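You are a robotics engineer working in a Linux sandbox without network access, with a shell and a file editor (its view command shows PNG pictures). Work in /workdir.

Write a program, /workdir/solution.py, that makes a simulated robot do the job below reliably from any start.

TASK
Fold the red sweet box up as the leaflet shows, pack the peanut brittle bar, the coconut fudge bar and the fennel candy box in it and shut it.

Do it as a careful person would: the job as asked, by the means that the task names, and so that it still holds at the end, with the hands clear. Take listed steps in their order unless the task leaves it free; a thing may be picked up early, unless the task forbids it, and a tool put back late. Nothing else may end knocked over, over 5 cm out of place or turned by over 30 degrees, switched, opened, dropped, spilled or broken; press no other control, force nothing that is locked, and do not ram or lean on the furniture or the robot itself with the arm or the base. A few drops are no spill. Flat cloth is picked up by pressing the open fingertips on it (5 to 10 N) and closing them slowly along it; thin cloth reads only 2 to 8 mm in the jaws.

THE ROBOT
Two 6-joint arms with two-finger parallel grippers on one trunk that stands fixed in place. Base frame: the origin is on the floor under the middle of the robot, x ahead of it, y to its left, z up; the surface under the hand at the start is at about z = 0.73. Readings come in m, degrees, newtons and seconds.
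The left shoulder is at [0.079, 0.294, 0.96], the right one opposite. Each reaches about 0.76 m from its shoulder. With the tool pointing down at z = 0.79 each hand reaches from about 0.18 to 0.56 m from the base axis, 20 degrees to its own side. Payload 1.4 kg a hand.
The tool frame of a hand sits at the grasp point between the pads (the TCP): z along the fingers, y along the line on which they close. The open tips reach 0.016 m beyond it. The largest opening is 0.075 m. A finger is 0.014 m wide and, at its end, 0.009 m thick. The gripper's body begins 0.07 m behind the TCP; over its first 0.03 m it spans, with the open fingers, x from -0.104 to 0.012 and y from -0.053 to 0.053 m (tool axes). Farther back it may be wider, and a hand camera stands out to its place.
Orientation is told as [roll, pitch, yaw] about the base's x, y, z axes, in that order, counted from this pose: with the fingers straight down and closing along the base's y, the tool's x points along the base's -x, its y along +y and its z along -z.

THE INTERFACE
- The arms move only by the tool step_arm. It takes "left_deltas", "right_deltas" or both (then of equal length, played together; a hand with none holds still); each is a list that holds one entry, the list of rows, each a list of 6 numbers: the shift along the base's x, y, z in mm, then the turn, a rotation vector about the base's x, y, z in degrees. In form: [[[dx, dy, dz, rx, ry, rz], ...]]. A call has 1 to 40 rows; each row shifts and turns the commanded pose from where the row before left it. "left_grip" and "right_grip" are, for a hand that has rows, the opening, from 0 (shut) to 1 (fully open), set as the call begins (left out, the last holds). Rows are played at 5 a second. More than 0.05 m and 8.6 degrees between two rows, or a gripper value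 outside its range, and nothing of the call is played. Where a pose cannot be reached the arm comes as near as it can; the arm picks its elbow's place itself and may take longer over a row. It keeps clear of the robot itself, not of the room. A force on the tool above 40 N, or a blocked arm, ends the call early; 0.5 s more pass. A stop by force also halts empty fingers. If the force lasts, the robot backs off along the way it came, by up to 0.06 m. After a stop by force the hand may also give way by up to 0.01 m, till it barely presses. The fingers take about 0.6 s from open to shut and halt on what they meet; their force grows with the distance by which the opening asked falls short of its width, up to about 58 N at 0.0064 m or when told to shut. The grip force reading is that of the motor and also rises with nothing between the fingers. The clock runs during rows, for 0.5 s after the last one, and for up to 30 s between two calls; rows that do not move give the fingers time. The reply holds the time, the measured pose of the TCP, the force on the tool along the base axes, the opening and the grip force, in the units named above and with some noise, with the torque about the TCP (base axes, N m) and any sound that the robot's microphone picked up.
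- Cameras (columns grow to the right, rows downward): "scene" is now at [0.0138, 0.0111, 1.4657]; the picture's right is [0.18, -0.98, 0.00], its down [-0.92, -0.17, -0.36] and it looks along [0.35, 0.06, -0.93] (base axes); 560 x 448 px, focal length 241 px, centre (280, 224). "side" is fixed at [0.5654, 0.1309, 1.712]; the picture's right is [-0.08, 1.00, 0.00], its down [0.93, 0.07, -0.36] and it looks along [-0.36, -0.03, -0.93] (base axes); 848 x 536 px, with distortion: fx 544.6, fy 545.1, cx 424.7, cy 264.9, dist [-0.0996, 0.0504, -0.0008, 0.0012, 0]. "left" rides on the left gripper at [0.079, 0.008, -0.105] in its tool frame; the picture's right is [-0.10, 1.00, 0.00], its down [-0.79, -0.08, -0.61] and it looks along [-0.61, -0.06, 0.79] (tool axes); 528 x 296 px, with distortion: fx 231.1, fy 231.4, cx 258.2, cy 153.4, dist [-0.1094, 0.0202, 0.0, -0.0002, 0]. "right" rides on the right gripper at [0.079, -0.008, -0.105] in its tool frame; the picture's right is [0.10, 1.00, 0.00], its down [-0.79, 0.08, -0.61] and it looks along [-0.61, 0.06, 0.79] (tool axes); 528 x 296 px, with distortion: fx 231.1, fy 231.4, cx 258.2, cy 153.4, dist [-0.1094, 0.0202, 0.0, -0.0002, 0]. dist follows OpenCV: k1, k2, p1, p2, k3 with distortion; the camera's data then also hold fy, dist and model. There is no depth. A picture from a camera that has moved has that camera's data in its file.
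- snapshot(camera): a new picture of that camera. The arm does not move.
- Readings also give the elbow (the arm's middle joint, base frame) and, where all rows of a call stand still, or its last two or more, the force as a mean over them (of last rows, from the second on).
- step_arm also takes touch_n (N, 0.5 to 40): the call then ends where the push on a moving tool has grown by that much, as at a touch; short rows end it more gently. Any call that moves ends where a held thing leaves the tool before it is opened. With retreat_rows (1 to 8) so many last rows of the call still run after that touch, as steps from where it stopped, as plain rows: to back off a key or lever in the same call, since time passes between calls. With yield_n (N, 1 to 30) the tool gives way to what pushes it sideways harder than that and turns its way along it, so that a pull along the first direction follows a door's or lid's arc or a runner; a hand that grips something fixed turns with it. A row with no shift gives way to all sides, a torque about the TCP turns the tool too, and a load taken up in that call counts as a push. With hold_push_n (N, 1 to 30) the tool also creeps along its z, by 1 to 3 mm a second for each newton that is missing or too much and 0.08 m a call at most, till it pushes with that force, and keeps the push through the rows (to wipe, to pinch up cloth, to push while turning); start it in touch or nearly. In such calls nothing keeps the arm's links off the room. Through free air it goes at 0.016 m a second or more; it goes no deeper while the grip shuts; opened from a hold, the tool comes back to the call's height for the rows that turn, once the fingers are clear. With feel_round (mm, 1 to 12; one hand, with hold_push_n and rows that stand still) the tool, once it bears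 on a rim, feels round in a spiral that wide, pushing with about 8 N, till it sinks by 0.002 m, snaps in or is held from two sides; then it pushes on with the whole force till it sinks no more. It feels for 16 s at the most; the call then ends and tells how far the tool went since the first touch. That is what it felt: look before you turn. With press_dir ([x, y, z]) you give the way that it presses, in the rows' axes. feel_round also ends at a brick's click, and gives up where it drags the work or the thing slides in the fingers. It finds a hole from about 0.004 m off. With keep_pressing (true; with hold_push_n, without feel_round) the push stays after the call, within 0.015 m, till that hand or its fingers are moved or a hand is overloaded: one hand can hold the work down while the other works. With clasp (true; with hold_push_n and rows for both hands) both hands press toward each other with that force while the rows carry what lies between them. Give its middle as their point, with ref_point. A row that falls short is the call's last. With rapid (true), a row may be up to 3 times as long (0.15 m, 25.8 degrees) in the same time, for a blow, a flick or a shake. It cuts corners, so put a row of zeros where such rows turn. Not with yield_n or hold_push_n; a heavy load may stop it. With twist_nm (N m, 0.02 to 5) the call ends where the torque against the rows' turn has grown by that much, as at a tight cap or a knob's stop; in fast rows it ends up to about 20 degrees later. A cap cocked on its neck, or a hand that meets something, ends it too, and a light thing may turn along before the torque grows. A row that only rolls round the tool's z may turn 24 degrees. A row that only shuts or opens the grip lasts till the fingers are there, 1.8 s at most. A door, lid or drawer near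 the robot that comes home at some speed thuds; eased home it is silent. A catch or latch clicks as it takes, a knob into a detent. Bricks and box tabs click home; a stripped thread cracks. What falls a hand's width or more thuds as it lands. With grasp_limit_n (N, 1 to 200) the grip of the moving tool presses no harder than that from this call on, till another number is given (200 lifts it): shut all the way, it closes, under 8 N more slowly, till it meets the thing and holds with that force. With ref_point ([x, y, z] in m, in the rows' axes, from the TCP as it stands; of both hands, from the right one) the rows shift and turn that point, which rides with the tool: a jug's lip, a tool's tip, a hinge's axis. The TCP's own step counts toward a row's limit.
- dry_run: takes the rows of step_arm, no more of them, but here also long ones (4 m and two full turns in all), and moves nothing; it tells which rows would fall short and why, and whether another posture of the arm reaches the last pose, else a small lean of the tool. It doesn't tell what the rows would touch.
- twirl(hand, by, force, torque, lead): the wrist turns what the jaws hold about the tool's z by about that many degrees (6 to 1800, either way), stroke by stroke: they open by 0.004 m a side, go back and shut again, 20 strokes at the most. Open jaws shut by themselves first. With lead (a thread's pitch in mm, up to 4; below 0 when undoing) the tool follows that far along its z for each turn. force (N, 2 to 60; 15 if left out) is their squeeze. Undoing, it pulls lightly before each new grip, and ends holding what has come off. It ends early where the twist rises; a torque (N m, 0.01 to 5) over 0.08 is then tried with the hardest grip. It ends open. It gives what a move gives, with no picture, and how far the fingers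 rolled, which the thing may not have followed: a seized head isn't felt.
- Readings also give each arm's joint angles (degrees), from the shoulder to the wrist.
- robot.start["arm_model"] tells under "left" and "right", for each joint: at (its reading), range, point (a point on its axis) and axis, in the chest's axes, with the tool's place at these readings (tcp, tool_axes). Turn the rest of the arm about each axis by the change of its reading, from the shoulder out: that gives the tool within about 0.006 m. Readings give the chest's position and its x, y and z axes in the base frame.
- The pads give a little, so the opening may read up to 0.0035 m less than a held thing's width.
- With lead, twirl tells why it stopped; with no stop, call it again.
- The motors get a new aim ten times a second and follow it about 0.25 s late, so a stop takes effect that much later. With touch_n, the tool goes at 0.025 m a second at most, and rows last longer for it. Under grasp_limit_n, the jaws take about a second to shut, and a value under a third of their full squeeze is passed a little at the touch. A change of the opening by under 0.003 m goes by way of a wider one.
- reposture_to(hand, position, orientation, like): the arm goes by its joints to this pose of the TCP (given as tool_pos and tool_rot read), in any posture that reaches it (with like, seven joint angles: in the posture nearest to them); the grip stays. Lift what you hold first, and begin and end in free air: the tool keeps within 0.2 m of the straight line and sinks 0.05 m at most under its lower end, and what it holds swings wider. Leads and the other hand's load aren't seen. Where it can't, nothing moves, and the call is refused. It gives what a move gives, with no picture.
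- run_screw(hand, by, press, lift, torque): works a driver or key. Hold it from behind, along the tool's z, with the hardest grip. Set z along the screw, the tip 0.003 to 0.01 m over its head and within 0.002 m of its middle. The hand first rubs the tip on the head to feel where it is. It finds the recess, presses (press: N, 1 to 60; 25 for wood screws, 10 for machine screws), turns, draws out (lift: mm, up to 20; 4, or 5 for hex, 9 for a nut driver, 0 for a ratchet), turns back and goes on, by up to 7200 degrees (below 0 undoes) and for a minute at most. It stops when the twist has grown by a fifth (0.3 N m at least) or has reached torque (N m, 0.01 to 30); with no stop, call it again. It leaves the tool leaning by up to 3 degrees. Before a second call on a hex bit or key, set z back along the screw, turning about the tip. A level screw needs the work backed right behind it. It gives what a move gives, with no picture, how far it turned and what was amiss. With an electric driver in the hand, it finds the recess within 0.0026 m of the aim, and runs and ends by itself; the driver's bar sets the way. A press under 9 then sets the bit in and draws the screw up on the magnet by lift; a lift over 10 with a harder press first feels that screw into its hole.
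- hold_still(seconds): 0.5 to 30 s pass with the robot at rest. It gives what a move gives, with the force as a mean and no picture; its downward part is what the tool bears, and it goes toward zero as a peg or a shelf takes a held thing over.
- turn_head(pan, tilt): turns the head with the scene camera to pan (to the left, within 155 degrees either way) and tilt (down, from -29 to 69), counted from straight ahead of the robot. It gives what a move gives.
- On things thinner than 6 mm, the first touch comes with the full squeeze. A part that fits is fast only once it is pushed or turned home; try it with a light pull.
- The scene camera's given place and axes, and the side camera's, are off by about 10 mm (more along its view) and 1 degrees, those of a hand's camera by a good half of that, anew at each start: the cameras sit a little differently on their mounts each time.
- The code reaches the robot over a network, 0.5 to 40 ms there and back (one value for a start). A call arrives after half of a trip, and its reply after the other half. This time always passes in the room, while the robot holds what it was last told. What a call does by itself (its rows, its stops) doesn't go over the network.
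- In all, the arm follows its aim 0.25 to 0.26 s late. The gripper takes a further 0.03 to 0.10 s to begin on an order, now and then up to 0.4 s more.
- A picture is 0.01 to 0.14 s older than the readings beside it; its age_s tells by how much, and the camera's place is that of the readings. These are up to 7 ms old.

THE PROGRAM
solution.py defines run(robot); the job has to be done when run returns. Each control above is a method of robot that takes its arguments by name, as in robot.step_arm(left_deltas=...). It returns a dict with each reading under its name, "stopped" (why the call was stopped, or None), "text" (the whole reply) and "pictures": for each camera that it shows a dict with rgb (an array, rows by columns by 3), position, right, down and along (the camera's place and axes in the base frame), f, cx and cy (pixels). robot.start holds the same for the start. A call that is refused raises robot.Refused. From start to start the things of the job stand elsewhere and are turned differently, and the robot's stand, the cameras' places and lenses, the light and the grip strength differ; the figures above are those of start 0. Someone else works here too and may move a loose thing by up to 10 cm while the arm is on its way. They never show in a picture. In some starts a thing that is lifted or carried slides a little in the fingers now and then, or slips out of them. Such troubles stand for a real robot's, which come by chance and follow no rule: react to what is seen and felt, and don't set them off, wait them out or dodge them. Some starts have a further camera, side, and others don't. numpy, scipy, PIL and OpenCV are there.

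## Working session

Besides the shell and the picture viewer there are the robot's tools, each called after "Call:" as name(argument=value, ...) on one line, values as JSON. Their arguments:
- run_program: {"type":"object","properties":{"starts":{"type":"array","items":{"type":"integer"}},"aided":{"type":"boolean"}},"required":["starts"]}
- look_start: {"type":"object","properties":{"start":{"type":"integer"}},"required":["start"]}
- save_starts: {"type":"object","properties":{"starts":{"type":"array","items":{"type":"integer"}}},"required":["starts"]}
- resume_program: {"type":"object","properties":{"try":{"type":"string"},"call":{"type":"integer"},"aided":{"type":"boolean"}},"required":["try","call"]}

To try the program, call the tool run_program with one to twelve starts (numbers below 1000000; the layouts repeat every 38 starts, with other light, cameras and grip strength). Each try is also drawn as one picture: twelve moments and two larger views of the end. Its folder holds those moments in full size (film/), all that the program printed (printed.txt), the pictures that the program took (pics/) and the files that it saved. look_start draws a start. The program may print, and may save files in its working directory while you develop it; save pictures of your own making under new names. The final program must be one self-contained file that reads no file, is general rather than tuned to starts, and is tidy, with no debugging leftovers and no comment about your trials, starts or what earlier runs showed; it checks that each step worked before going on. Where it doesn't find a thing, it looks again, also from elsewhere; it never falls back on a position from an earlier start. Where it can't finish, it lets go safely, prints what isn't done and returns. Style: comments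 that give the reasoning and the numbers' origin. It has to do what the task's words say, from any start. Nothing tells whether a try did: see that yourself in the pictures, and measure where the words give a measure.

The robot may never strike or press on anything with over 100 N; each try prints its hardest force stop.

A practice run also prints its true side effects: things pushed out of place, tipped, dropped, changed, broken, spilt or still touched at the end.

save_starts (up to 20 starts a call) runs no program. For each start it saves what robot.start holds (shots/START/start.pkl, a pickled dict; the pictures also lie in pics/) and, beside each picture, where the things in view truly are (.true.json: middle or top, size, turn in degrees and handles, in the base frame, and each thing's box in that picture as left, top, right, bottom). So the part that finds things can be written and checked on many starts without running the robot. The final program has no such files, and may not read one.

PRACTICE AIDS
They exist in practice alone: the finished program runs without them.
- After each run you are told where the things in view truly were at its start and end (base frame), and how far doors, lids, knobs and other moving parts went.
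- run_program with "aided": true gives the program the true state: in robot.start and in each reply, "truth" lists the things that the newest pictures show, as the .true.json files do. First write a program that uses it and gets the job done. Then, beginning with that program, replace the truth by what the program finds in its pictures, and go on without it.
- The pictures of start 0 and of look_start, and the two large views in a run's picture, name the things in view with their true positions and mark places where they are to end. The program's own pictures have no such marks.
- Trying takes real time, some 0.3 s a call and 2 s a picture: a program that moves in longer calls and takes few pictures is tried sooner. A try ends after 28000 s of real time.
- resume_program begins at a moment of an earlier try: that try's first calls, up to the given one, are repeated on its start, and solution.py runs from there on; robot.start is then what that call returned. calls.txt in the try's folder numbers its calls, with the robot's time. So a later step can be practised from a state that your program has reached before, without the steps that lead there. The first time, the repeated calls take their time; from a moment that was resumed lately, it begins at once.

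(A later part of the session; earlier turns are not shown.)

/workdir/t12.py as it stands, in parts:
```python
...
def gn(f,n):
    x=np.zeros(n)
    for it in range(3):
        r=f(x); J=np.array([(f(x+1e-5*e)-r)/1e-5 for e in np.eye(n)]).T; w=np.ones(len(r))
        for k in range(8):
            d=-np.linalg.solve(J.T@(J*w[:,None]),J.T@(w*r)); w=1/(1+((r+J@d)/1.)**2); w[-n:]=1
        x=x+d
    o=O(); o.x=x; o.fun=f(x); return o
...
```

```bash
cd /workdir; cat > core.py <<'E'
import numpy as np, cv2, pickle, time
from scipy.spatial.transform import Rotation as Rot
np.set_printoptions(precision=2,suppress=True,linewidth=190)
DEG=np.pi/180; MM=1e-3
DOWN=np.diag([-1.,1,-1])
def rot(v): return cv2.Rodrigues(np.asarray(v,float))[0]
def rotvec(R): return Rot.from_matrix(R).as_rotvec()
def rx(a): return rot([a*DEG,0,0])
def ry(a): return rot([0,a*DEG,0])
def rz(a): return rot([0,0,a*DEG])
def cross(a,b): return a[...,[1,2,0]]*b[...,[2,0,1]]-a[...,[2,0,1]]*b[...,[1,2,0]]
def from_rpy(r): return rz(r[2])@ry(r[1])@rx(r[0])@DOWN
FRICTION=np.array([.27,.85,.6,.5,.42,.45])*DEG
SAG=np.array([.03,-.1,.35,-.2,0,.03])*DEG
FLEX=np.array([0,.05,.01,.48,.86,.71])*DEG
GIVE=np.array([.0,.07,.06,.07,.11,.1])
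class Arm:
    def __init__(s,side,start):
        m=start['arm_model'][side]; k=[0,1,3,4,5,6]; chest=np.array([0,0,start['chest position'][2]])
        s.side=side; s.at=np.array(m['at'])[k]*DEG; s.range=np.array(m['range'])[k]*DEG
        s.pt=np.array(m['point'])[k]+chest; s.ax=np.array(m['axis'])[k]; s.ax/=np.linalg.norm(s.ax,axis=1)[:,None]
        s.tcp=np.array(m['tcp'])+chest; U,_,V=np.linalg.svd(np.array(m['tool_axes']).T); s.R=U@V
        s.cal=np.zeros(18); s.qc=None; s.read(start); s.qc=s.q.copy(); s.cmd=s.nominal; s.aim=s.pose()
    def fk(s,q):
        R=np.eye(3);t=np.zeros(3);A=np.zeros((6,3));P=np.zeros((6,3))
        for i in range(6):
            A[i]=R@s.ax[i];P[i]=R@s.pt[i]+t; r=rot(s.ax[i]*(q[i]-s.at[i]))
            t=t+R@(s.pt[i]-r@s.pt[i]);R=R@r
        return R@s.tcp+t,R@s.R,A,P
    def gravity(s,q):
        p,R,A,P=s.fk(q); m=np.array([0,1.4,1.,.5,.4,.6]); c=np.array([P[0],(P[1]+P[2])/2,(P[2]+P[3])/2,(P[3]+P[4])/2,P[5],p-R[:,2]*.1])
        M=np.cumsum(m[::-1])[::-1]; C=np.cumsum((m[:,None]*c)[::-1],0)[::-1]
        return -9.81*cross(A,C-M[:,None]*P)[:,2]
    def true(s,q,lag=0,cal=None):
        c=s.cal if cal is None else cal
        give=GIVE*lag; give[0]=.2*DEG*np.tanh((lag*np.ones(6))[0]/.003)+.06*(lag*np.ones(6))[0]
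        p,R,A,P=s.fk(q+c[:6]+FLEX*s.gravity(q)+give); B=rot(c[9:12]); R=B@R
        return P[0]+B@(p-P[0])+c[6:9]+R@c[12:15],R@rot(c[15:18]),A,P
    def solve(s,model,p,R,q,n=25):
        for _ in range(n):
            p1,R1,A,P=model(q); e=np.r_[p-p1,.2*cv2.Rodrigues(R@R1.T)[0].ravel()]
            if np.abs(e).max()<3e-5: break
            J=np.r_[cross(A,p1-P).T,.2*A.T]; d=J.T@np.linalg.solve(J@J.T+1e-5*np.eye(6),e)
            q=np.clip(q+d*min(1,.4/max(1e-9,np.abs(d).max())),s.range[:,0],s.range[:,1])
        return q,np.linalg.norm(e)
    def read(s,r):
        h=s.side; s.nominal=np.array(r[h+'_tool_pos']),from_rpy(r[h+'_tool_rot'])
        q=np.array(r[h+'_joint angles'])[[0,1,3,4,5,6]]*DEG; p,R,A,P=s.fk(q); J=cross(A,p-P).T
        s.q=q+J.T@np.linalg.solve(J@J.T+.04*np.eye(3),s.nominal[0]-p)
        s.force=np.array(r[h+'_force']); s.width=r[h+'_gripper_width']; s.squeeze=r[h+'_finger_force']
    def pose(s): return s.true(s.q,s.q-s.qc)[:2]
    def plan(s,way,step,turn,contact):
        """way: list of true TCP poses. Returns rows."""
        p,R=s.aim; poses=[]
        for p1,R1 in way:
            w=rotvec(R1@R.T); n=max(1,int(np.ceil(max(np.linalg.norm(p1-p)/step,np.linalg.norm(w)/DEG/turn))))
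            poses+=[(p+(p1-p)*t,rot(w*t)@R) for t in np.arange(1,n+1)/n]; p,R=p1,R1
        s.aim=(p,R); rows=[]
        q0=s.qd if contact else s.q
        lead=s.lead if contact else s.qc-s.q+SAG
        for p,R in poses:
            q,e=s.solve(lambda q:s.true(q,-lead),p,R,q0)
            if e>.002: print('   ik',s.side,np.round(e*1000,1),np.round(q/DEG))
            d=q-q0; lead=np.where(d*lead>0,np.sign(d)*np.maximum(np.abs(lead),np.minimum(FRICTION,np.abs(lead+4*d))),np.clip(lead+4*d,-FRICTION,FRICTION)) if len(poses)==1 and not contact else np.clip(lead+4*d,-FRICTION,FRICTION)
            q0=q; s.qc=np.clip(q+lead-SAG,s.range[:,0]+.01,s.range[:,1]-.01); pc,Rc=s.fk(s.qc)[:2]
            row=np.r_[(pc-s.cmd[0])/MM,rotvec(Rc@s.cmd[1].T)/DEG]; n=int(max(np.linalg.norm(row[:3])/49,np.linalg.norm(row[3:])/8.5))+1
            rows+=[row/n]*n; s.cmd=(pc,Rc)
        s.qd,s.lead=q0,lead
        return rows
class Bot:
    def __init__(s,robot,resume=None):
        s.r=robot
        if resume: s.__dict__.update(pickle.load(open(resume,'rb'))); return
        s.n=0; s.truth={}; s.arm={h:Arm(h,robot.start) for h in ('left','right')}; s.take(robot.start)
    def take(s,r):
        for t in r.get('truth',[]) or []: s.truth[t['name'].replace('red sweet box ','')]=t
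        if 'clock' in r: s.clock=r['clock']
    def save(s):
        pickle.dump({k:v for k,v in s.__dict__.items() if k!='r'},open(f'state{s.n}.pkl','wb')); print('checkpoint',s.n)
    def go(s,left=None,right=None,step=.03,turn=7,wait=0,contact=False,**kw):
        rows={h:s.arm[h].plan(w if isinstance(w,list) else [w],step,turn,contact) for h,w in (('left',left),('right',right)) if w is not None}
        n=max(len(v) for v in rows.values())+wait
        for h in rows: rows[h]+=[np.zeros(6)]*(n-len(rows[h]))
        for i in range(0,n,40):
            r=s.r.step_arm(**{h+'_deltas':[np.array(v[i:i+40]).tolist()] for h,v in rows.items()},**kw); s.n+=1; s.take(r)
            for a in s.arm.values(): a.read(r)
            odd={k:v for k,v in r.items() if not any(k.endswith(e) for e in ('stopped','text','clock','_pos','_rot','_force','mean force','_torque','_width','angles','_elbow','z of','chest position','chest axes','tilt','truth','pictures'))}
            if odd: print('NOTE',s.n,odd)
            if r['stopped']: print('STOPPED',s.n,r['stopped'])
            if r['stopped'] or any('reach' in k for k in odd):
                for h in rows: a=s.arm[h]; a.cmd=a.nominal; a.qc=a.q.copy(); a.qd=a.q.copy(); a.aim=a.pose()
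                break
        return r
    def fix(s,*hs,tol=.0012,n=3):
        for _ in range(n):
            w={h:s.arm[h].aim for h in hs if np.linalg.norm(s.arm[h].pose()[0]-s.arm[h].aim[0])>tol}
            if not w: break
            s.go(**w)
    def snap(s,*cams):
        for c in cams:
            r=s.r.snapshot(camera=c); s.n+=1; s.take(r); p=r['pictures'][c]
            pickle.dump(dict(cam=c,n=s.n,pic=p,truth=dict(s.truth),arm=s.arm),open(f'shot{s.n:03d}_{c}.pkl','wb')); cv2.imwrite(f'p{s.n:03d}_{c}.png',p['rgb'][...,::-1])
        return p
    def box(s):
        t=s.truth['red sweet box']; return np.array([*t['centre'][:2],.73]),rz(t['yaw'])
    def show(s,h,tag='',pt=(0,0,0)):
        a=s.arm[h]; p,R=a.pose(); pb,Rb=s.box(); pt=np.array(pt)*MM
        print(s.n,tag,h[0],'at',np.round(Rb.T@(p+R@pt-pb)/MM,1),'err',np.round(Rb.T@(p-a.aim[0])/MM,1),np.round(Rb.T@rotvec(R@a.aim[1].T)/DEG,1),'F',np.round(Rb.T@a.force),'w',round(a.width*1000,1),s.angs())
    def angs(s):
        t=s.truth['red sweet box']
        return ' '.join(f"{''.join(w[0] for w in k.split())}={t['now']:.0f}" for k,t in sorted(s.truth.items()) if 'now' in t and abs(t['now'])>0.5)+f" box {t['centre']} {t['yaw']} {t['tilt']}"
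E
cat > t15.py <<'E'
# calibration of the three starts with the core model
import core
from t12 import *
out={}
for s in S:
    d=pickle.load(open(f"shots/{s['st']}/start.pkl",'rb')); a=core.Arm(s['h'],d)
    sd=np.r_[np.radians([.3,.4,.4,3,2,3]),.012,.004,.004,np.radians([.2,.3,.2]),.001,.001,.001,np.radians([.3,.3,.3])]; mu=np.zeros(18); mu[10]=np.radians(-.85); mu[12]=.00165
    def f(x):
        o=[]
        for q,l,p,R in zip(s['q'],s['lag'],s['pt'],s['Rt']):
            p1,R1,_,_=a.true(q,l,x); o.append(np.r_[(p1-p)*1000,lg(R1@R.T)*200])
        return np.r_[np.concatenate(o),(x-mu)/sd*.5]
    r=gn(f,18); e=r.fun[:-18].reshape(-1,6); print(s['st'],s['h'],np.median(np.abs(e),0),np.round(((r.x-mu)/sd),1))
    out[s['st'],s['h']]=r.x
pickle.dump(out,open('v/cal18.pkl','wb'))
E
python3 t15.py
cat > solution.py <<'E'
import sys; sys.path.insert(0,'/workdir')
from core import *
def run(robot):
    b=Bot(robot); C=pickle.load(open('/workdir/v/cal18.pkl','rb'))
    for h,a in b.arm.items(): a.cal=C[6,h]; a.aim=a.pose()
    pb,Rb=b.box()
    def T(P,R,pt): R=Rb@R; return pb+Rb@np.array(P)*MM-R@np.array(pt)*MM,R
    D=rz(90)@DOWN   # tool y along box -x, gusset towards +y
    tipL=(0,37.5,16); RL=ry(5)@D
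    b.go(left=T((-240,0,40),RL,tipL),right=T((20,0,40),D,(0,0,16)),right_grip=1); b.show('left','',tipL); b.show('right')
    for i in range(3):
        b.go(left=b.arm['left'].aim,right=b.arm['right'].aim); b.show('left','',tipL); b.show('right')
    b.go(left=T((-240,0,6),RL,tipL),right=T((20,0,-15),D,(0,0,16)),step=.01); b.show('left','',tipL); b.show('right','',(0,0,16))
    b.go(left=T((-240,0,-2),RL,tipL),step=.004); b.show('left','',tipL); b.snap('left'); b.save()
    b.go(left=T((-220,0,-2),RL,tipL),step=.005,contact=True); b.show('left','',tipL); b.snap('left')
    for i in range(0,12):
        a=8*i*DEG; b.go(left=T((-165-55*np.cos(a),0,1+58*np.sin(a)),RL,tipL),step=.005,contact=True); b.show('left','',tipL)
        if i in (2,5,11): b.snap('left','side')
    b.save()
E
```

```text
6 right [0.2996 0.404  0.1253 0.1477 0.1824 0.1824] [-0.8  0.5  0.7 -0.  -0.6  0.7  0.2 -1.   0.4 -0.2  1.  -0.5 -0.2  0.  -0.2 -0.3  0.4  0.1]
6 left [0.369  0.4574 0.1439 0.2918 0.1115 0.2144] [-0.6 -0.2  0.6  1.8 -0.3  0.2  2.   0.8 -1.  -0.6  0.3  0.4 -0.   0.2  0.4  0.5  0.1 -0.1]
3 right [0.253  0.2841 0.1541 0.2558 0.4149 0.1834] [-0.1  0.   1.4  0.7  0.  -0.3  1.1  0.4 -0.4  0.2  0.3 -0.1  0.2 -0.1 -0.4 -0.7  0.9 -0. ]
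3 left [0.4274 0.2949 0.2187 0.1652 0.2089 0.3135] [-1.1  0.7  0.8  0.8 -1.3 -1.7  1.   0.5 -0.6 -0.2 -0.7  0.7 -0.3  0.1 -0.4  0.1 -0.1  0.1]
14 right [0.1832 0.3487 0.2526 0.1568 0.2789 0.3243] [-0.2  0.2  0.7 -0.5 -0.1 -0.9 -0.2  0.4 -0.1  0.2  0.3 -0.1  0.  -0.2 -0.7 -0.4  1.2 -0. ]
14 left [0.26   0.4948 0.2899 0.2083 0.1915 0.328 ] [-0.2  0.8 -0.4 -0.8 -0.  -0.3 -0.8 -0.2  0.1  0.4 -0.1  0.2 -0.1 -0.1 -0.3  0.7  0.8  0. ]
```

Call:
run_program(starts=[6], aided=true)

```text
start 6: the program ran to its end; ended at 21 s after 27 calls; force stops 0; side effects: sweet box is still touched; picture: runs/010_start6/film.png
truly, at the start (base frame, m): red sweet box middle [0.402, -0.125, 0.731], turned -92.0 degrees; peanut brittle bar middle [0.309, 0.16, 0.738], turned -101.0 degrees; red sweet box inside top [0.406, -0.125, 0.733], turned -92.0 degrees; coconut fudge bar middle [0.414, 0.204, 0.738], turned -159.0 degrees; fennel candy box middle [0.538, 0.208, 0.739], turned 126.0 degrees; red sweet box front wall middle [0.311, -0.121, 0.731], turned to 0.0 degrees (shut 90.0, open 0.0); red sweet box left inner wall middle [0.41, 0.072, 0.731], turned to 0.0 degrees (shut 90.0, open 0.0); red sweet box right front ear middle [0.308, -0.237, 0.731], turned to -0.0 degrees (shut 90.0, open 0.0); red sweet box left wall top middle [0.408, 0.037, 0.731], turned to 0.0 degrees (shut 90.0, open 0.0); red sweet box left front ear middle [0.316, -0.005, 0.731], turned to -0.0 degrees (shut 90.0, open 0.0); red sweet box left outer wall middle [0.407, 0.001, 0.731], turned to -0.0 degrees (shut 90.0, open 0.0); red sweet box right outer wall middle [0.398, -0.251, 0.731], turned to -0.0 degrees (shut 90.0, open 0.0); red sweet box right wall top middle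 [0.396, -0.286, 0.731], turned to 0.0 degrees (shut 90.0, open 0.0); red sweet box back wall middle [0.494, -0.128, 0.731], turned to -0.0 degrees (shut 90.0, open 0.0); red sweet box right inner wall middle [0.395, -0.322, 0.731], turned to 0.0 degrees (shut 90.0, open 0.0); red sweet box right back ear middle [0.488, -0.244, 0.731], turned to 0.0 degrees (shut 90.0, open 0.0)
truly, at the end (base frame, m): red sweet box middle [0.402, -0.125, 0.731], turned -92.0 degrees; peanut brittle bar middle [0.309, 0.16, 0.738], turned -101.0 degrees; red sweet box inside top [0.406, -0.125, 0.733], turned -92.0 degrees; coconut fudge bar middle [0.414, 0.204, 0.738], turned -159.0 degrees; fennel candy box middle [0.538, 0.208, 0.739], turned 126.0 degrees; red sweet box left outer wall middle [0.407, 0.001, 0.731], turned to 0.0 degrees (shut 90.0, open 0.0); red sweet box left wall top middle [0.408, 0.037, 0.732], turned to 0.2 degrees (shut 90.0, open 0.0); red sweet box front wall middle [0.311, -0.121, 0.731], turned to 0.0 degrees (shut 90.0, open 0.0); red sweet box left inner wall middle [0.41, 0.072, 0.732], turned to -0.0 degrees (shut 90.0, open 0.0); red sweet box back wall middle [0.494, -0.128, 0.731], turned to 0.0 degrees (shut 90.0, open 0.0); red sweet box right outer wall middle [0.398, -0.251, 0.731], turned to 0.0 degrees (shut 90.0, open 0.0); red sweet box left front ear middle [0.316, -0.005, 0.732], turned to 0.0 degrees (shut 90.0, open 0.0); red sweet box left back ear middle [0.497, -0.012, 0.732], turned to 0.0 degrees (shut 90.0, open 0.0); red sweet box right front ear middle [0.308, -0.237, 0.731], turned to 0.0 degrees (shut 90.0, open 0.0); red sweet box right back ear middle [0.488, -0.244, 0.731], turned to 0.0 degrees (shut 90.0, open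 0.0); red sweet box right wall top middle [0.396, -0.286, 0.731], turned to -0.0 degrees (shut 90.0, open 0.0)
truly, parts that move: red sweet box front wall turns from 90 (shut) to 0 (open) degrees: 0 at the start, 0 to 0 on the way, 0 at the end; red sweet box left inner wall turns from 90 (shut) to 0 (open) degrees: 0 at the start, 0 to 0 on the way, -0 at the end; red sweet box right front ear turns from 90 (shut) to 0 (open) degrees: -0 at the start, -0 to -0 on the way, 0 at the end; red sweet box left wall top turns from 90 (shut) to 0 (open) degrees: 0 at the start, 0 to 0.2 on the way, 0.2 at the end; red sweet box left front ear turns from 90 (shut) to 0 (open) degrees: -0 at the start, -0 to -0 on the way, 0 at the end; red sweet box left outer wall turns from 90 (shut) to 0 (open) degrees: -0 at the start, -0 to -0 on the way, 0 at the end; red sweet box right outer wall turns from 90 (shut) to 0 (open) degrees: -0 at the start, -0 to -0 on the way, 0 at the end; red sweet box right wall top turns from 90 (shut) to 0 (open) degrees: 0 at the start, 0 to 0 on the way, -0 at the end
x [0.402, -0.125, 0.731] -92.0 0
4  l at [-243.3   -3.2   35.6] err [-3.2 -3.1 -4.8] [-0.5  0.5 -0. ] F [ 3.  5. -1.] w 75.3  box [0.402, -0.125, 0.731] -92.0 0
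4  r at [18.7 -0.  57.1] err [-1.3 -0.   1.1] [-0.1  0.1 -0.1] F [ 1.  0. -1.] w 74.7  box [0.402, -0.125, 0.731] -92.0 0
5  l at [-238.7   -0.     9.7] err [1.2 0.1 3.9] [ 0.  -0.3  0.2] F [0. 1. 3.] w 75.2  box [0.402, -0.125, 0.731] -92.0 0
5  r at [21.7 -0.9  3.6] err [ 1.7 -0.8 18.6] [-0.3 -0.   0.2] F [ 2. -3. 10.] w 74.6  box [0.402, -0.125, 0.731] -92.0 0
6  l at [-238.1   -0.2    9.4] err [ 1.8 -0.3 11.5] [ 0.1 -0.2 -0.2] F [-1.  0.  5.] w 75.2  box [0.402, -0.125, 0.731] -92.0 0
checkpoint 7
8  l at [-237.8   -0.1   13.6] err [-17.2   0.2  13.8] [-0.9  2.7  0.3] F [-8. -3.  7.] w 74.6  box [0.402, -0.125, 0.731] -92.0 0
10  l at [-237.9    0.1   14.8] err [-17.3   0.4  11.6] [-0.9  3.1  0.3] F [-5. -1.  3.] w 74.6  box [0.402, -0.125, 0.731] -92.0 0
11  l at [-219.1   -5.2   13.5] err [ 0.5 -5.5  3.8] [-0.8  1.  -0.8] F [ 0. -0. -2.] w 74.9  box [0.402, -0.125, 0.731] -92.0 0
12  l at [-217.4   -1.6   17.5] err [ 0.5 -1.6  0.3] [-0.3  0.3 -0. ] F [ 1.  1. -3.] w 74.9  box [0.402, -0.125, 0.731] -92.0 0
15  l at [-214.8    0.5   25.9] err [0.5 0.7 1.2] [-0.2  0.2  0.2] F [-1. -0. -2.] w 74.9  box [0.402, -0.125, 0.731] -92.0 0
16  l at [-210.8   -0.9   32.6] err [ 0.9 -0.8  0.6] [-0.2  0.3  0. ] F [-0. -1. -2.] w 74.9  box [0.402, -0.125, 0.731] -92.0 0
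17  l at [-205.7   -1.    40.3] err [ 1.5 -0.9  1.8] [-0.1  0.3  0.1] F [-1.  0. -2.] w 74.9  box [0.402, -0.125, 0.731] -92.0 0
20  l at [-200.5    1.5   48.3] err [1.2 1.5 4.4] [ 0.1 -0.3  0.1] F [-3. -3.  1.] w 74.9  box [0.402, -0.125, 0.731] -92.0 0
21  l at [-194.9   -1.2   49.8] err [ 0.8 -1.   0.8] [ 0.  -0.2  0.3] F [-3. -4. -0.] w 74.9  box [0.402, -0.125, 0.731] -92.0 0
22  l at [-188.7   -2.4   53.1] err [ 0.4 -2.3 -0. ] [-0.2  0.   0.1] F [-4. -4.  0.] w 74.9  box [0.402, -0.125, 0.731] -92.0 0
23  l at [-181.8   -2.4   56.4] err [ 0.2 -2.2  0.2] [-0.2  0.   0.2] F [-4. -5. -1.] w 74.9  box [0.402, -0.125, 0.731] -92.0 0
24  l at [-173.1   -1.7   57.6] err [ 1.4 -1.6 -0.5] [-0.1  0.   0.1] F [-5. -4. -0.] w 74.9  box [0.402, -0.125, 0.731] -92.0 0
NOTE 25 {'left hand out of reach, approached as far as the arm can': 'row 2 (row 2: the arm would meet the other arm; short by 0.004 m and 0.0 degrees)'}
25  l at [-171.2   -2.5   58.3] err [0. 0. 0.] [0. 0. 0.] F [-4. -5.  0.] w 74.9  box [0.402, -0.125, 0.731] -92.0 0
checkpoint 27
```

```bash
cd /workdir; cat runs/010*/printed.txt
```

```text
1  l at [-239.2   -0.2   39.9] err [ 0.8 -0.2 -0.2] [0.3 0.1 0.1] F [-4. -6.  1.] w 75.3  box [0.402, -0.125, 0.731] -92.0 0
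1  r at [19.   1.7 55.6] err [-1.   1.7 -0.4] [ 0.1  0.1 -0.1] F [ 2. -5.  1.] w 74.7  box [0.402, -0.125, 0.731] -92.0 0
2  l at [-238.8   -1.1   39.8] err [ 1.2 -1.4 -0.2] [-0.2 -0.  -0.4] F [-3. -4.  0.] w 75.3  box [0.402, -0.125, 0.731] -92.0 0
2  r at [20.   2.1 55. ] err [-0.   2.1 -1. ] [ 0.3 -0.1  0.2] F [-1.  2. -1.] w 74.7  box [0.402, -0.125, 0.731] -92.0 0
3  l at [-238.5    1.6   39.8] err [ 1.5  1.8 -0. ] [ 0.2 -0.2  0.3] F [ 2.  2. -1.] w 75.3  box [0.402, -0.125, 0.731] -92.0 0
3  r at [21.  -1.6 54.9] err [ 1.  -1.6 -1.1] [-0.3 -0.1  0. ] F [-2.  3. -1.] w 74.7  box [0.402, -0.125, 0.731] -92.0 0
4  l at [-243.3   -3.2   35.6] err [-3.2 -3.1 -4.8] [-0.5  0.5 -0. ] F [ 3.  5. -1.] w 75.3  box [0.402, -0.125, 0.731] -92.0 0
4  r at [18.7 -0.  57.1] err [-1.3 -0.   1.1] [-0.1  0.1 -0.1] F [ 1.  0. -1.] w 74.7  box [0.402, -0.125, 0.731] -92.0 0
5  l at [-238.7   -0.     9.7] err [1.2 0.1 3.9] [ 0.  -0.3  0.2] F [0. 1. 3.] w 75.2  box [0.402, -0.125, 0.731] -92.0 0
5  r at [21.7 -0.9  3.6] err [ 1.7 -0.8 18.6] [-0.3 -0.   0.2] F [ 2. -3. 10.] w 74.6  box [0.402, -0.125, 0.731] -92.0 0
6  l at [-238.1   -0.2    9.4] err [ 1.8 -0.3 11.5] [ 0.1 -0.2 -0.2] F [-1.  0.  5.] w 75.2  box [0.402, -0.125, 0.731] -92.0 0
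checkpoint 7
8  l at [-237.8   -0.1   13.6] err [-17.2   0.2  13.8] [-0.9  2.7  0.3] F [-8. -3.  7.] w 74.6  box [0.402, -0.125, 0.731] -92.0 0
10  l at [-237.9    0.1   14.8] err [-17.3   0.4  11.6] [-0.9  3.1  0.3] F [-5. -1.  3.] w 74.6  box [0.402, -0.125, 0.731] -92.0 0
11  l at [-219.1   -5.2   13.5] err [ 0.5 -5.5  3.8] [-0.8  1.  -0.8] F [ 0. -0. -2.] w 74.9  box [0.402, -0.125, 0.731] -92.0 0
12  l at [-217.4   -1.6   17.5] err [ 0.5 -1.6  0.3] [-0.3  0.3 -0. ] F [ 1.  1. -3.] w 74.9  box [0.402, -0.125, 0.731] -92.0 0
15  l at [-214.8    0.5   25.9] err [0.5 0.7 1.2] [-0.2  0.2  0.2] F [-1. -0. -2.] w 74.9  box [0.402, -0.125, 0.731] -92.0 0
16  l at [-210.8   -0.9   32.6] err [ 0.9 -0.8  0.6] [-0.2  0.3  0. ] F [-0. -1. -2.] w 74.9  box [0.402, -0.125, 0.731] -92.0 0
17  l at [-205.7   -1.    40.3] err [ 1.5 -0.9  1.8] [-0.1  0.3  0.1] F [-1.  0. -2.] w 74.9  box [0.402, -0.125, 0.731] -92.0 0
20  l at [-200.5    1.5   48.3] err [1.2 1.5 4.4] [ 0.1 -0.3  0.1] F [-3. -3.  1.] w 74.9  box [0.402, -0.125, 0.731] -92.0 0
21  l at [-194.9   -1.2   49.8] err [ 0.8 -1.   0.8] [ 0.  -0.2  0.3] F [-3. -4. -0.] w 74.9  box [0.402, -0.125, 0.731] -92.0 0
22  l at [-188.7   -2.4   53.1] err [ 0.4 -2.3 -0. ] [-0.2  0.   0.1] F [-4. -4.  0.] w 74.9  box [0.402, -0.125, 0.731] -92.0 0
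23  l at [-181.8   -2.4   56.4] err [ 0.2 -2.2  0.2] [-0.2  0.   0.2] F [-4. -5. -1.] w 74.9  box [0.402, -0.125, 0.731] -92.0 0
24  l at [-173.1   -1.7   57.6] err [ 1.4 -1.6 -0.5] [-0.1  0.   0.1] F [-5. -4. -0.] w 74.9  box [0.402, -0.125, 0.731] -92.0 0
NOTE 25 {'left hand out of reach, approached as far as the arm can': 'row 2 (row 2: the arm would meet the other arm; short by 0.004 m and 0.0 degrees)'}
25  l at [-171.2   -2.5   58.3] err [0. 0. 0.] [0. 0. 0.] F [-4. -5.  0.] w 74.9  box [0.402, -0.125, 0.731] -92.0 0
checkpoint 27
```

```bash
cd /workdir; sed -i 's/RL=ry(5)@D/RL=ry(-6)@D/; s/for i in range(3):/for i in range(0):/; s/T((20,0,/T((50,0,/g' solution.py
```

```text
(no output)
```

Call:
run_program(starts=[6], aided=true)

```text
start 6: the program ran to its end; ended at 19 s after 24 calls; force stops 0; side effects: sweet box is still touched; sweet box right side is still touched; picture: runs/011_start6/film.png
truly, at the start (base frame, m): red sweet box middle [0.402, -0.125, 0.731], turned -92.0 degrees; peanut brittle bar middle [0.309, 0.16, 0.738], turned -101.0 degrees; red sweet box inside top [0.406, -0.125, 0.733], turned -92.0 degrees; coconut fudge bar middle [0.414, 0.204, 0.738], turned -159.0 degrees; fennel candy box middle [0.538, 0.208, 0.739], turned 126.0 degrees; red sweet box front wall middle [0.311, -0.121, 0.731], turned to 0.0 degrees (shut 90.0, open 0.0); red sweet box left inner wall middle [0.41, 0.072, 0.731], turned to 0.0 degrees (shut 90.0, open 0.0); red sweet box right front ear middle [0.308, -0.237, 0.731], turned to -0.0 degrees (shut 90.0, open 0.0); red sweet box left wall top middle [0.408, 0.037, 0.731], turned to 0.0 degrees (shut 90.0, open 0.0); red sweet box left front ear middle [0.316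, -0.005, 0.731], turned to -0.0 degrees (shut 90.0, open 0.0); red sweet box left outer wall middle [0.407, 0.001, 0.731], turned to -0.0 degrees (shut 90.0, open 0.0); red sweet box right outer wall middle [0.398, -0.251, 0.731], turned to -0.0 degrees (shut 90.0, open 0.0); red sweet box right wall top middle [0.396, -0.286, 0.731], turned to 0.0 degrees (shut 90.0, open 0.0); red sweet box back wall middle [0.494, -0.128, 0.731], turned to -0.0 degrees (shut 90.0, open 0.0); red sweet box right inner wall middle [0.395, -0.322, 0.731], turned to 0.0 degrees (shut 90.0, open 0.0); red sweet box right back ear middle [0.488, -0.244, 0.731], turned to 0.0 degrees (shut 90.0, open 0.0)
truly, at the end (base frame, m): red sweet box middle [0.402, -0.125, 0.731], turned -92.0 degrees; peanut brittle bar middle [0.309, 0.16, 0.738], turned -101.0 degrees; red sweet box inside top [0.406, -0.125, 0.733], turned -92.0 degrees; coconut fudge bar middle [0.414, 0.204, 0.738], turned -159.0 degrees; fennel candy box middle [0.538, 0.208, 0.739], turned 126.0 degrees; red sweet box right outer wall middle [0.398, -0.251, 0.731], turned to 0.0 degrees (shut 90.0, open 0.0); red sweet box left outer wall middle [0.407, 0.001, 0.731], turned to 0.0 degrees (shut 90.0, open 0.0); red sweet box left wall top middle [0.408, 0.037, 0.732], turned to 0.2 degrees (shut 90.0, open 0.0); red sweet box left inner wall middle [0.41, 0.072, 0.732], turned to 0.3 degrees (shut 90.0, open 0.0); red sweet box front wall middle [0.311, -0.121, 0.731], turned to 0.0 degrees (shut 90.0, open 0.0); red sweet box back wall middle [0.494, -0.128, 0.731], turned to 0.0 degrees (shut 90.0, open 0.0); red sweet box right front ear middle [0.308, -0.237, 0.732], turned to 0.0 degrees (shut 90.0, open 0.0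); red sweet box right wall top middle [0.396, -0.286, 0.732], turned to -0.0 degrees (shut 90.0, open 0.0); red sweet box right back ear middle [0.488, -0.244, 0.731], turned to 0.0 degrees (shut 90.0, open 0.0); red sweet box left front ear middle [0.316, -0.005, 0.732], turned to 0.0 degrees (shut 90.0, open 0.0); red sweet box left back ear middle [0.497, -0.012, 0.732], turned to 0.0 degrees (shut 90.0, open 0.0)
truly, parts that move: red sweet box front wall turns from 90 (shut) to 0 (open) degrees: 0 at the start, 0 to 0 on the way, 0 at the end; red sweet box left inner wall turns from 90 (shut) to 0 (open) degrees: 0 at the start, 0 to 4.8 on the way, 0.3 at the end; red sweet box right front ear turns from 90 (shut) to 0 (open) degrees: -0 at the start, -0 to -0 on the way, 0 at the end; red sweet box left wall top turns from 90 (shut) to 0 (open) degrees: 0 at the start, 0 to 5.3 on the way, 0.2 at the end; red sweet box left front ear turns from 90 (shut) to 0 (open) degrees: -0 at the start, -0 to -0 on the way, 0 at the end; red sweet box left outer wall turns from 90 (shut) to 0 (open) degrees: -0 at the start, -0 to 7.8 on the way, 0 at the end; red sweet box right outer wall turns from 90 (shut) to 0 (open) degrees: -0 at the start, -0 to -0 on the way, 0 at the end; red sweet box right wall top turns from 90 (shut) to 0 (open) degrees: 0 at the start, 0 to 0 on the way, -0 at the end
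1  l at [-239.2    0.3   38.6] err [ 0.7  0.1 -1.3] [ 0.  -0.1 -0.3] F [-2. -4.  1.] w 75.3  box [0.402, -0.125, 0.731] -92.0 0
1  r at [49.3  0.8 55.3] err [-0.7  0.8 -0.7] [-0.   0.2 -0.1] F [ 2. -4.  0.] w 74.7  box [0.402, -0.125, 0.731] -92.0 0
2  l at [-241.1   -0.3    5.5] err [-1.   0.1 -0.6] [-0.4  0.2  0.5] F [0. 0. 1.] w 75.3  box [0.402, -0.125, 0.731] -92.0 0
2  r at [50.8 -1.   3.3] err [ 0.8 -1.  18.3] [-0.2 -0.   0.1] F [ 4. -4. 12.] w 75.1  box [0.402, -0.125, 0.731] -92.0 0
3  l at [-242.6   -1.5    0.4] err [-2.4 -1.4  2. ] [-0.3  0.7  0. ] F [-1. -1.  6.] w 75.3  box [0.402, -0.125, 0.731] -92.0 0
checkpoint 4
5  l at [-229.    -1.7    0.4] err [-8.2 -1.3  1. ] [-0.5  2.2  0.3] F [-4. -3.  3.] w 75.3  box [0.402, -0.125, 0.731] -92.0 0
7  l at [-229.    -1.6    0.9] err [-8.2 -1.2 -1.5] [-0.5  2.2  0.3] F [ 1.  1. -1.] w 75.3  box [0.402, -0.125, 0.731] -92.0 0
8  l at [-229.2   -1.6    8.3] err [-9.  -1.1 -2.2] [-0.6  2.3  0.4] F [-1. -1. -2.] w 75.3 liw=1 low=2 lwt=1 box [0.402, -0.125, 0.731] -92.0 0
9  l at [-228.4   -1.7   15.5] err [-9.7 -1.2 -2.9] [-0.7  2.3  0.4] F [-2.  0. -2.] w 75.3 liw=2 low=4 lwt=2 box [0.402, -0.125, 0.731] -92.0 0
12  l at [-227.2   -1.4   24. ] err [-11.2  -0.9  -2.1] [-0.5  2.4  0.4] F [-0.  4. -2.] w 75.3 liw=3 low=6 lwt=4 box [0.402, -0.125, 0.731] -92.0 0
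13  l at [-225.3   -1.4   31.4] err [-12.7  -1.   -2.1] [-0.2  2.7  0.4] F [-2.  3. -3.] w 75.3 liw=5 low=8 lwt=5 box [0.402, -0.125, 0.731] -92.0 0
14  l at [-209.5    0.4   38.2] err [-1.9  0.2 -0.9] [ 0.5  1.3 -0. ] F [-1. -2. -2.] w 75.3  box [0.402, -0.125, 0.731] -92.0 0
17  l at [-204.3    0.5   44.9] err [-2.1  0.5 -0. ] [0.6 1.2 0.3] F [-1. -1. -2.] w 75.3  box [0.402, -0.125, 0.731] -92.0 0
18  l at [-196.2    2.3   53.8] err [-0.3  2.3  4.4] [0.7 0.6 0.3] F [-3. -3. -1.] w 75.3  box [0.402, -0.125, 0.731] -92.0 0
19  l at [-189.9    0.6   54.3] err [-0.6  0.6  0.8] [0.3 0.6 0.2] F [-2. -3.  0.] w 75.3  box [0.402, -0.125, 0.731] -92.0 0
20  l at [-183.     0.1   57.1] err [-0.8  0.2  0.5] [0.2 0.6 0.2] F [-3. -3. -0.] w 75.3  box [0.402, -0.125, 0.731] -92.0 0
21  l at [-175.2    0.    59.2] err [-0.4  0.1  0.7] [0.2 0.6 0.2] F [-4. -4.  0.] w 75.3  box [0.402, -0.125, 0.731] -92.0 0
22  l at [-166.9   -0.6   60.6] err [ 0.2 -0.5  1.3] [0.1 0.6 0.2] F [-4. -5.  0.] w 75.3  box [0.402, -0.125, 0.731] -92.0 0
checkpoint 24
```

```bash
cd /workdir
cat > solution.py <<'E'
import sys; sys.path.insert(0,'/workdir')
from core import *
def run(robot):
    b=Bot(robot); C=pickle.load(open('/workdir/v/cal18.pkl','rb'))
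    for h,a in b.arm.items(): a.cal=C[6,h]; a.aim=a.pose()
    pb,Rb=b.box()
    def T(P,R,pt): R=Rb@R; return pb+Rb@np.array(P)*MM-R@np.array(pt)*MM,R
    D=rz(90)@DOWN   # tool y along box -x, gusset towards +y
    A=(0,-37.5,16); B=(0,37.5+5,16); r=b.arm['right']
    b.go(right=T((153,0,30),ry(2.5)@D,B)); b.go(right=T((153,0,8),ry(2.5)@D,B),step=.008); b.show('right','',A)
    b.go(right=T((153,0,-16),ry(2.5)@D,B),step=.006,contact=True); b.show('right','',A); b.save()
    b.go(right=r.aim,contact=True,right_grip=0,grasp_limit_n=5,wait=6); b.show('right','',(0,-r.width*500,16)); print(r.squeeze)
    for a in (5,10,15,20,25,30,35,40,45,50):
        b.go(right=T((153,0,-16),ry(-a)@D,(0,r.width*500+5,16)),turn=2,contact=True); b.show('right',a,(0,-r.width*500,16))
        if a in(20,40): b.snap('side','right')
    b.save()
    b.go(right=r.aim,contact=True,right_grip=1,wait=3); b.show('right')
    b.go(right=T((153,0,80),ry(0)@D,B)); b.show('right'); b.snap('side');b.show('right')
E
```

```text
(no output)
```

Call:
run_program(starts=[6], aided=true)

```text
start 6: the program ran to its end; ended at 29 s after 21 calls; force stops 0; side effects: none; picture: runs/012_start6/film.png
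truly, at the start (base frame, m): red sweet box middle [0.402, -0.125, 0.731], turned -92.0 degrees; peanut brittle bar middle [0.309, 0.16, 0.738], turned -101.0 degrees; red sweet box inside top [0.406, -0.125, 0.733], turned -92.0 degrees; coconut fudge bar middle [0.414, 0.204, 0.738], turned -159.0 degrees; fennel candy box middle [0.538, 0.208, 0.739], turned 126.0 degrees; red sweet box front wall middle [0.311, -0.121, 0.731], turned to 0.0 degrees (shut 90.0, open 0.0); red sweet box left inner wall middle [0.41, 0.072, 0.731], turned to 0.0 degrees (shut 90.0, open 0.0); red sweet box right front ear middle [0.308, -0.237, 0.731], turned to -0.0 degrees (shut 90.0, open 0.0); red sweet box left wall top middle [0.408, 0.037, 0.731], turned to 0.0 degrees (shut 90.0, open 0.0); red sweet box left front ear middle [0.316, -0.005, 0.731], turned to -0.0 degrees (shut 90.0, open 0.0); red sweet box left outer wall middle [0.407, 0.001, 0.731], turned to -0.0 degrees (shut 90.0, open 0.0); red sweet box right outer wall middle [0.398, -0.251, 0.731], turned to -0.0 degrees (shut 90.0, open 0.0); red sweet box right wall top middle [0.396, -0.286, 0.731], turned to 0.0 degrees (shut 90.0, open 0.0); red sweet box back wall middle [0.494, -0.128, 0.731], turned to -0.0 degrees (shut 90.0, open 0.0); red sweet box right inner wall middle [0.395, -0.322, 0.731], turned to 0.0 degrees (shut 90.0, open 0.0); red sweet box right back ear middle [0.488, -0.244, 0.731], turned to 0.0 degrees (shut 90.0, open 0.0)
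truly, at the end (base frame, m): red sweet box middle [0.405, -0.102, 0.732], turned -94.0 degrees; peanut brittle bar middle [0.309, 0.16, 0.738], turned -101.0 degrees; red sweet box inside top [0.409, -0.102, 0.733], turned -94.0 degrees; coconut fudge bar middle [0.414, 0.204, 0.738], turned -159.0 degrees; fennel candy box middle [0.538, 0.208, 0.739], turned 126.0 degrees; red sweet box right inner wall middle [0.392, -0.299, 0.732], turned to 0.1 degrees (shut 90.0, open 0.0); red sweet box right wall top middle [0.395, -0.264, 0.732], turned to -0.1 degrees (shut 90.0, open 0.0); red sweet box right outer wall middle [0.397, -0.228, 0.732], turned to -0.0 degrees (shut 90.0, open 0.0); red sweet box right back ear middle [0.488, -0.224, 0.732], turned to 0.0 degrees (shut 90.0, open 0.0); red sweet box right front ear middle [0.308, -0.212, 0.732], turned to 0.1 degrees (shut 90.0, open 0.0); pointed lamp finial middle [0.365, -0.485, 0.762], turned -90.0 degrees; short lamp stem middle [0.48, -0.485, 0.777], turned -90.0 degrees; red sweet box right lid wing middle [0.58, -0.22, 0.732], turned to 0.0 degrees (shut 90.0, open 0.0); red sweet box back wall middle [0.497, -0.108, 0.732], turned to -0.0 degrees (shut 90.0, open 0.0); red sweet box front wall middle [0.314, -0.096, 0.732], turned to 0.1 degrees (shut 90.0, open 0.0); red sweet box left inner wall middle [0.419, 0.095, 0.732], turned to 0.0 degrees (shut 90.0, open 0.0)
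truly, parts that move: red sweet box front wall turns from 90 (shut) to 0 (open) degrees: 0 at the start, 0 to 0.1 on the way, 0.1 at the end; red sweet box left inner wall turns from 90 (shut) to 0 (open) degrees: 0 at the start, 0 to 0 on the way, 0 at the end; red sweet box right front ear turns from 90 (shut) to 0 (open) degrees: -0 at the start, -0 to 0.1 on the way, 0.1 at the end; red sweet box left wall top turns from 90 (shut) to 0 (open) degrees: 0 at the start, 0 to 0 on the way, 0 at the end; red sweet box left front ear turns from 90 (shut) to 0 (open) degrees: -0 at the start, -0 to -0 on the way, -0 at the end; red sweet box left outer wall turns from 90 (shut) to 0 (open) degrees: -0 at the start, -0 to -0 on the way, -0 at the end; red sweet box right outer wall turns from 90 (shut) to 0 (open) degrees: -0 at the start, -0 to -0 on the way, -0 at the end; red sweet box right wall top turns from 90 (shut) to 0 (open) degrees: 0 at the start, -0.2 to 0.1 on the way, -0.1 at the end
2  r at [234.4  -0.6   2.6] err [ 1.5 -0.4 -1.9] [-0.2 -0.1 -0.2] F [1. 2. 1.] w 74.7  box [0.402, -0.125, 0.731] -92.0 0
3  r at [234.   -1.2   0.2] err [ 0.9 -0.9 19.5] [-0.3 -0.4 -0.2] F [ 0. -4. 15.] w 74.6  box [0.402, -0.125, 0.731] -92.0 0
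checkpoint 3
4  r at [226.6  -0.7   2.9] err [ 8.9  0.5 20.9] [-0.5 -2.3  0. ] F [ 2.  0. 15.] w 43.2  box [0.403, -0.125, 0.731] -92.0 0
3.8
5 5 r at [208.2   0.5   7.4] err [13.3  1.4 19.3] [-0.1 -3.   0.3] F [ 3. -0.  5.] w 25.4  box [0.403, -0.123, 0.732] -92.0 0
6 10 r at [184.1   1.2   4. ] err [11.8  2.3 16.7] [-0.4 -3.   0.3] F [ 2. -5. 11.] w 0.0  box [0.403, -0.124, 0.732] -92.0 0
7 15 r at [184.    1.3   5.6] err [23.5  2.3 19.8] [-0.5 -6.2  0.6] F [ 5. -4. 10.] w 0.0  box [0.403, -0.124, 0.732] -92.0 0
8 20 r at [183.2   1.4   6.2] err [21.9  2.5 19.9] [-0.7 -5.9  0.9] F [ 5. -2.  8.] w 0.0  box [0.403, -0.123, 0.732] -92.0 0
11 25 r at [182.7   1.4   7.1] err [21.6  2.3 20.1] [-0.5 -6.5  1.2] F [ 5. -3.  7.] w 0.0  box [0.403, -0.123, 0.732] -92.0 0
12 30 r at [182.2   1.1   7.7] err [19.4  2.  20.3] [-0.9 -5.9  1.5] F [ 5. -3.  7.] w 0.0  box [0.403, -0.121, 0.732] -92.0 0
13 35 r at [181.7   0.6   8.5] err [18.3  1.4 20.6] [-1.2 -5.8  1.6] F [ 5. -3.  6.] w 0.0  box [0.403, -0.12, 0.732] -92.0 0
14 40 r at [181.5   0.3   9. ] err [17.5  1.  20.8] [-1.5 -5.3  1.8] F [ 4. -3.  7.] w 0.0  box [0.403, -0.119, 0.732] -92.0 0
17 45 r at [180.4  -0.    9.9] err [15.9  0.6 21.3] [-1.9 -5.3  2.2] F [ 5. -3.  6.] w 0.0  box [0.403, -0.118, 0.732] -92.0 0
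18 50 r at [180.3   1.1  10.5] err [14.3  0.8 21.6] [-2.7 -4.8  2.2] F [2. 0. 4.] w 0.0  box [0.402, -0.116, 0.732] -92.0 0
checkpoint 18
19  r at [182.5   6.7  49.9] err [28.6  6.4 51.8] [ -4.9 -12.1   6.3] F [ 4. -1. 12.] w 74.3  box [0.402, -0.115, 0.732] -92.0 0
20  r at [216.2   5.3  96.9] err [-2.3 -0.1  0.9] [ 0.  -0.1  0.4] F [-1.  0. -3.] w 75.0  box [0.405, -0.102, 0.732] -94.0 0
21  r at [216.2   5.3  96.9] err [-2.3 -0.1  0.9] [ 0.  -0.1  0.4] F [-1.  0. -3.] w 75.0  box [0.405, -0.102, 0.732] -94.0 0
```

```bash
cd /workdir; cat > solution.py <<'E'
import sys; sys.path.insert(0,'/workdir')
from core import *
def run(robot):
    b=Bot(robot); C=pickle.load(open('/workdir/v/cal18.pkl','rb'))
    for h,a in b.arm.items(): a.cal=C[6,h]; a.aim=a.pose()
    pb,Rb=b.box()
    def T(P,R,pt): R=Rb@R; return pb+Rb@np.array(P)*MM-R@np.array(pt)*MM,R
    D=rz(90)@DOWN   # tool y along box -x, gusset towards +y
    A=(0,-37.5,16); B=(0,37.5+5,16); r=b.arm['right']
    b.go(right=T((235,0,30),ry(6)@D,A)); b.go(right=T((235,0,5),ry(6)@D,A),step=.008); b.show('right','',A)
    b.go(right=T((235,0,-6),ry(6)@D,A),step=.006,contact=True); b.show('right','',A)
    b.go(right=T((220,0,-6),ry(6)@D,A),step=.004,contact=True); b.show('right','',A)
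    pb,Rb=b.box(); b.save(); b.snap('right')
    b.go(right=T((227,0,-18),ry(3)@D,A),step=.004,turn=1,contact=True); b.show('right','',A); b.show('right','',B)
    b.go(right=r.aim,contact=True,right_grip=0,grasp_limit_n=4,wait=3); b.show('right','',(0,-r.width*500,16)); print(r.squeeze)
    b.save()
    for a in (0,3,6,10,15,20,25,30,35,40):
        if r.width<.05: break
        b.go(right=T((148,0,-15),ry(-a)@D,(0,r.width*500+5,16)),turn=2,contact=True); b.show('right',a,(0,-r.width*500,16))
        if a in(20,40): b.snap('side','right')
    b.save()
    b.go(right=r.aim,contact=True,right_grip=1,wait=3); b.show('right')
    b.go(right=T((153,0,80),ry(0)@D,B)); b.show('right'); b.snap('side');b.show('right')
E
```

```text
(no output)
```

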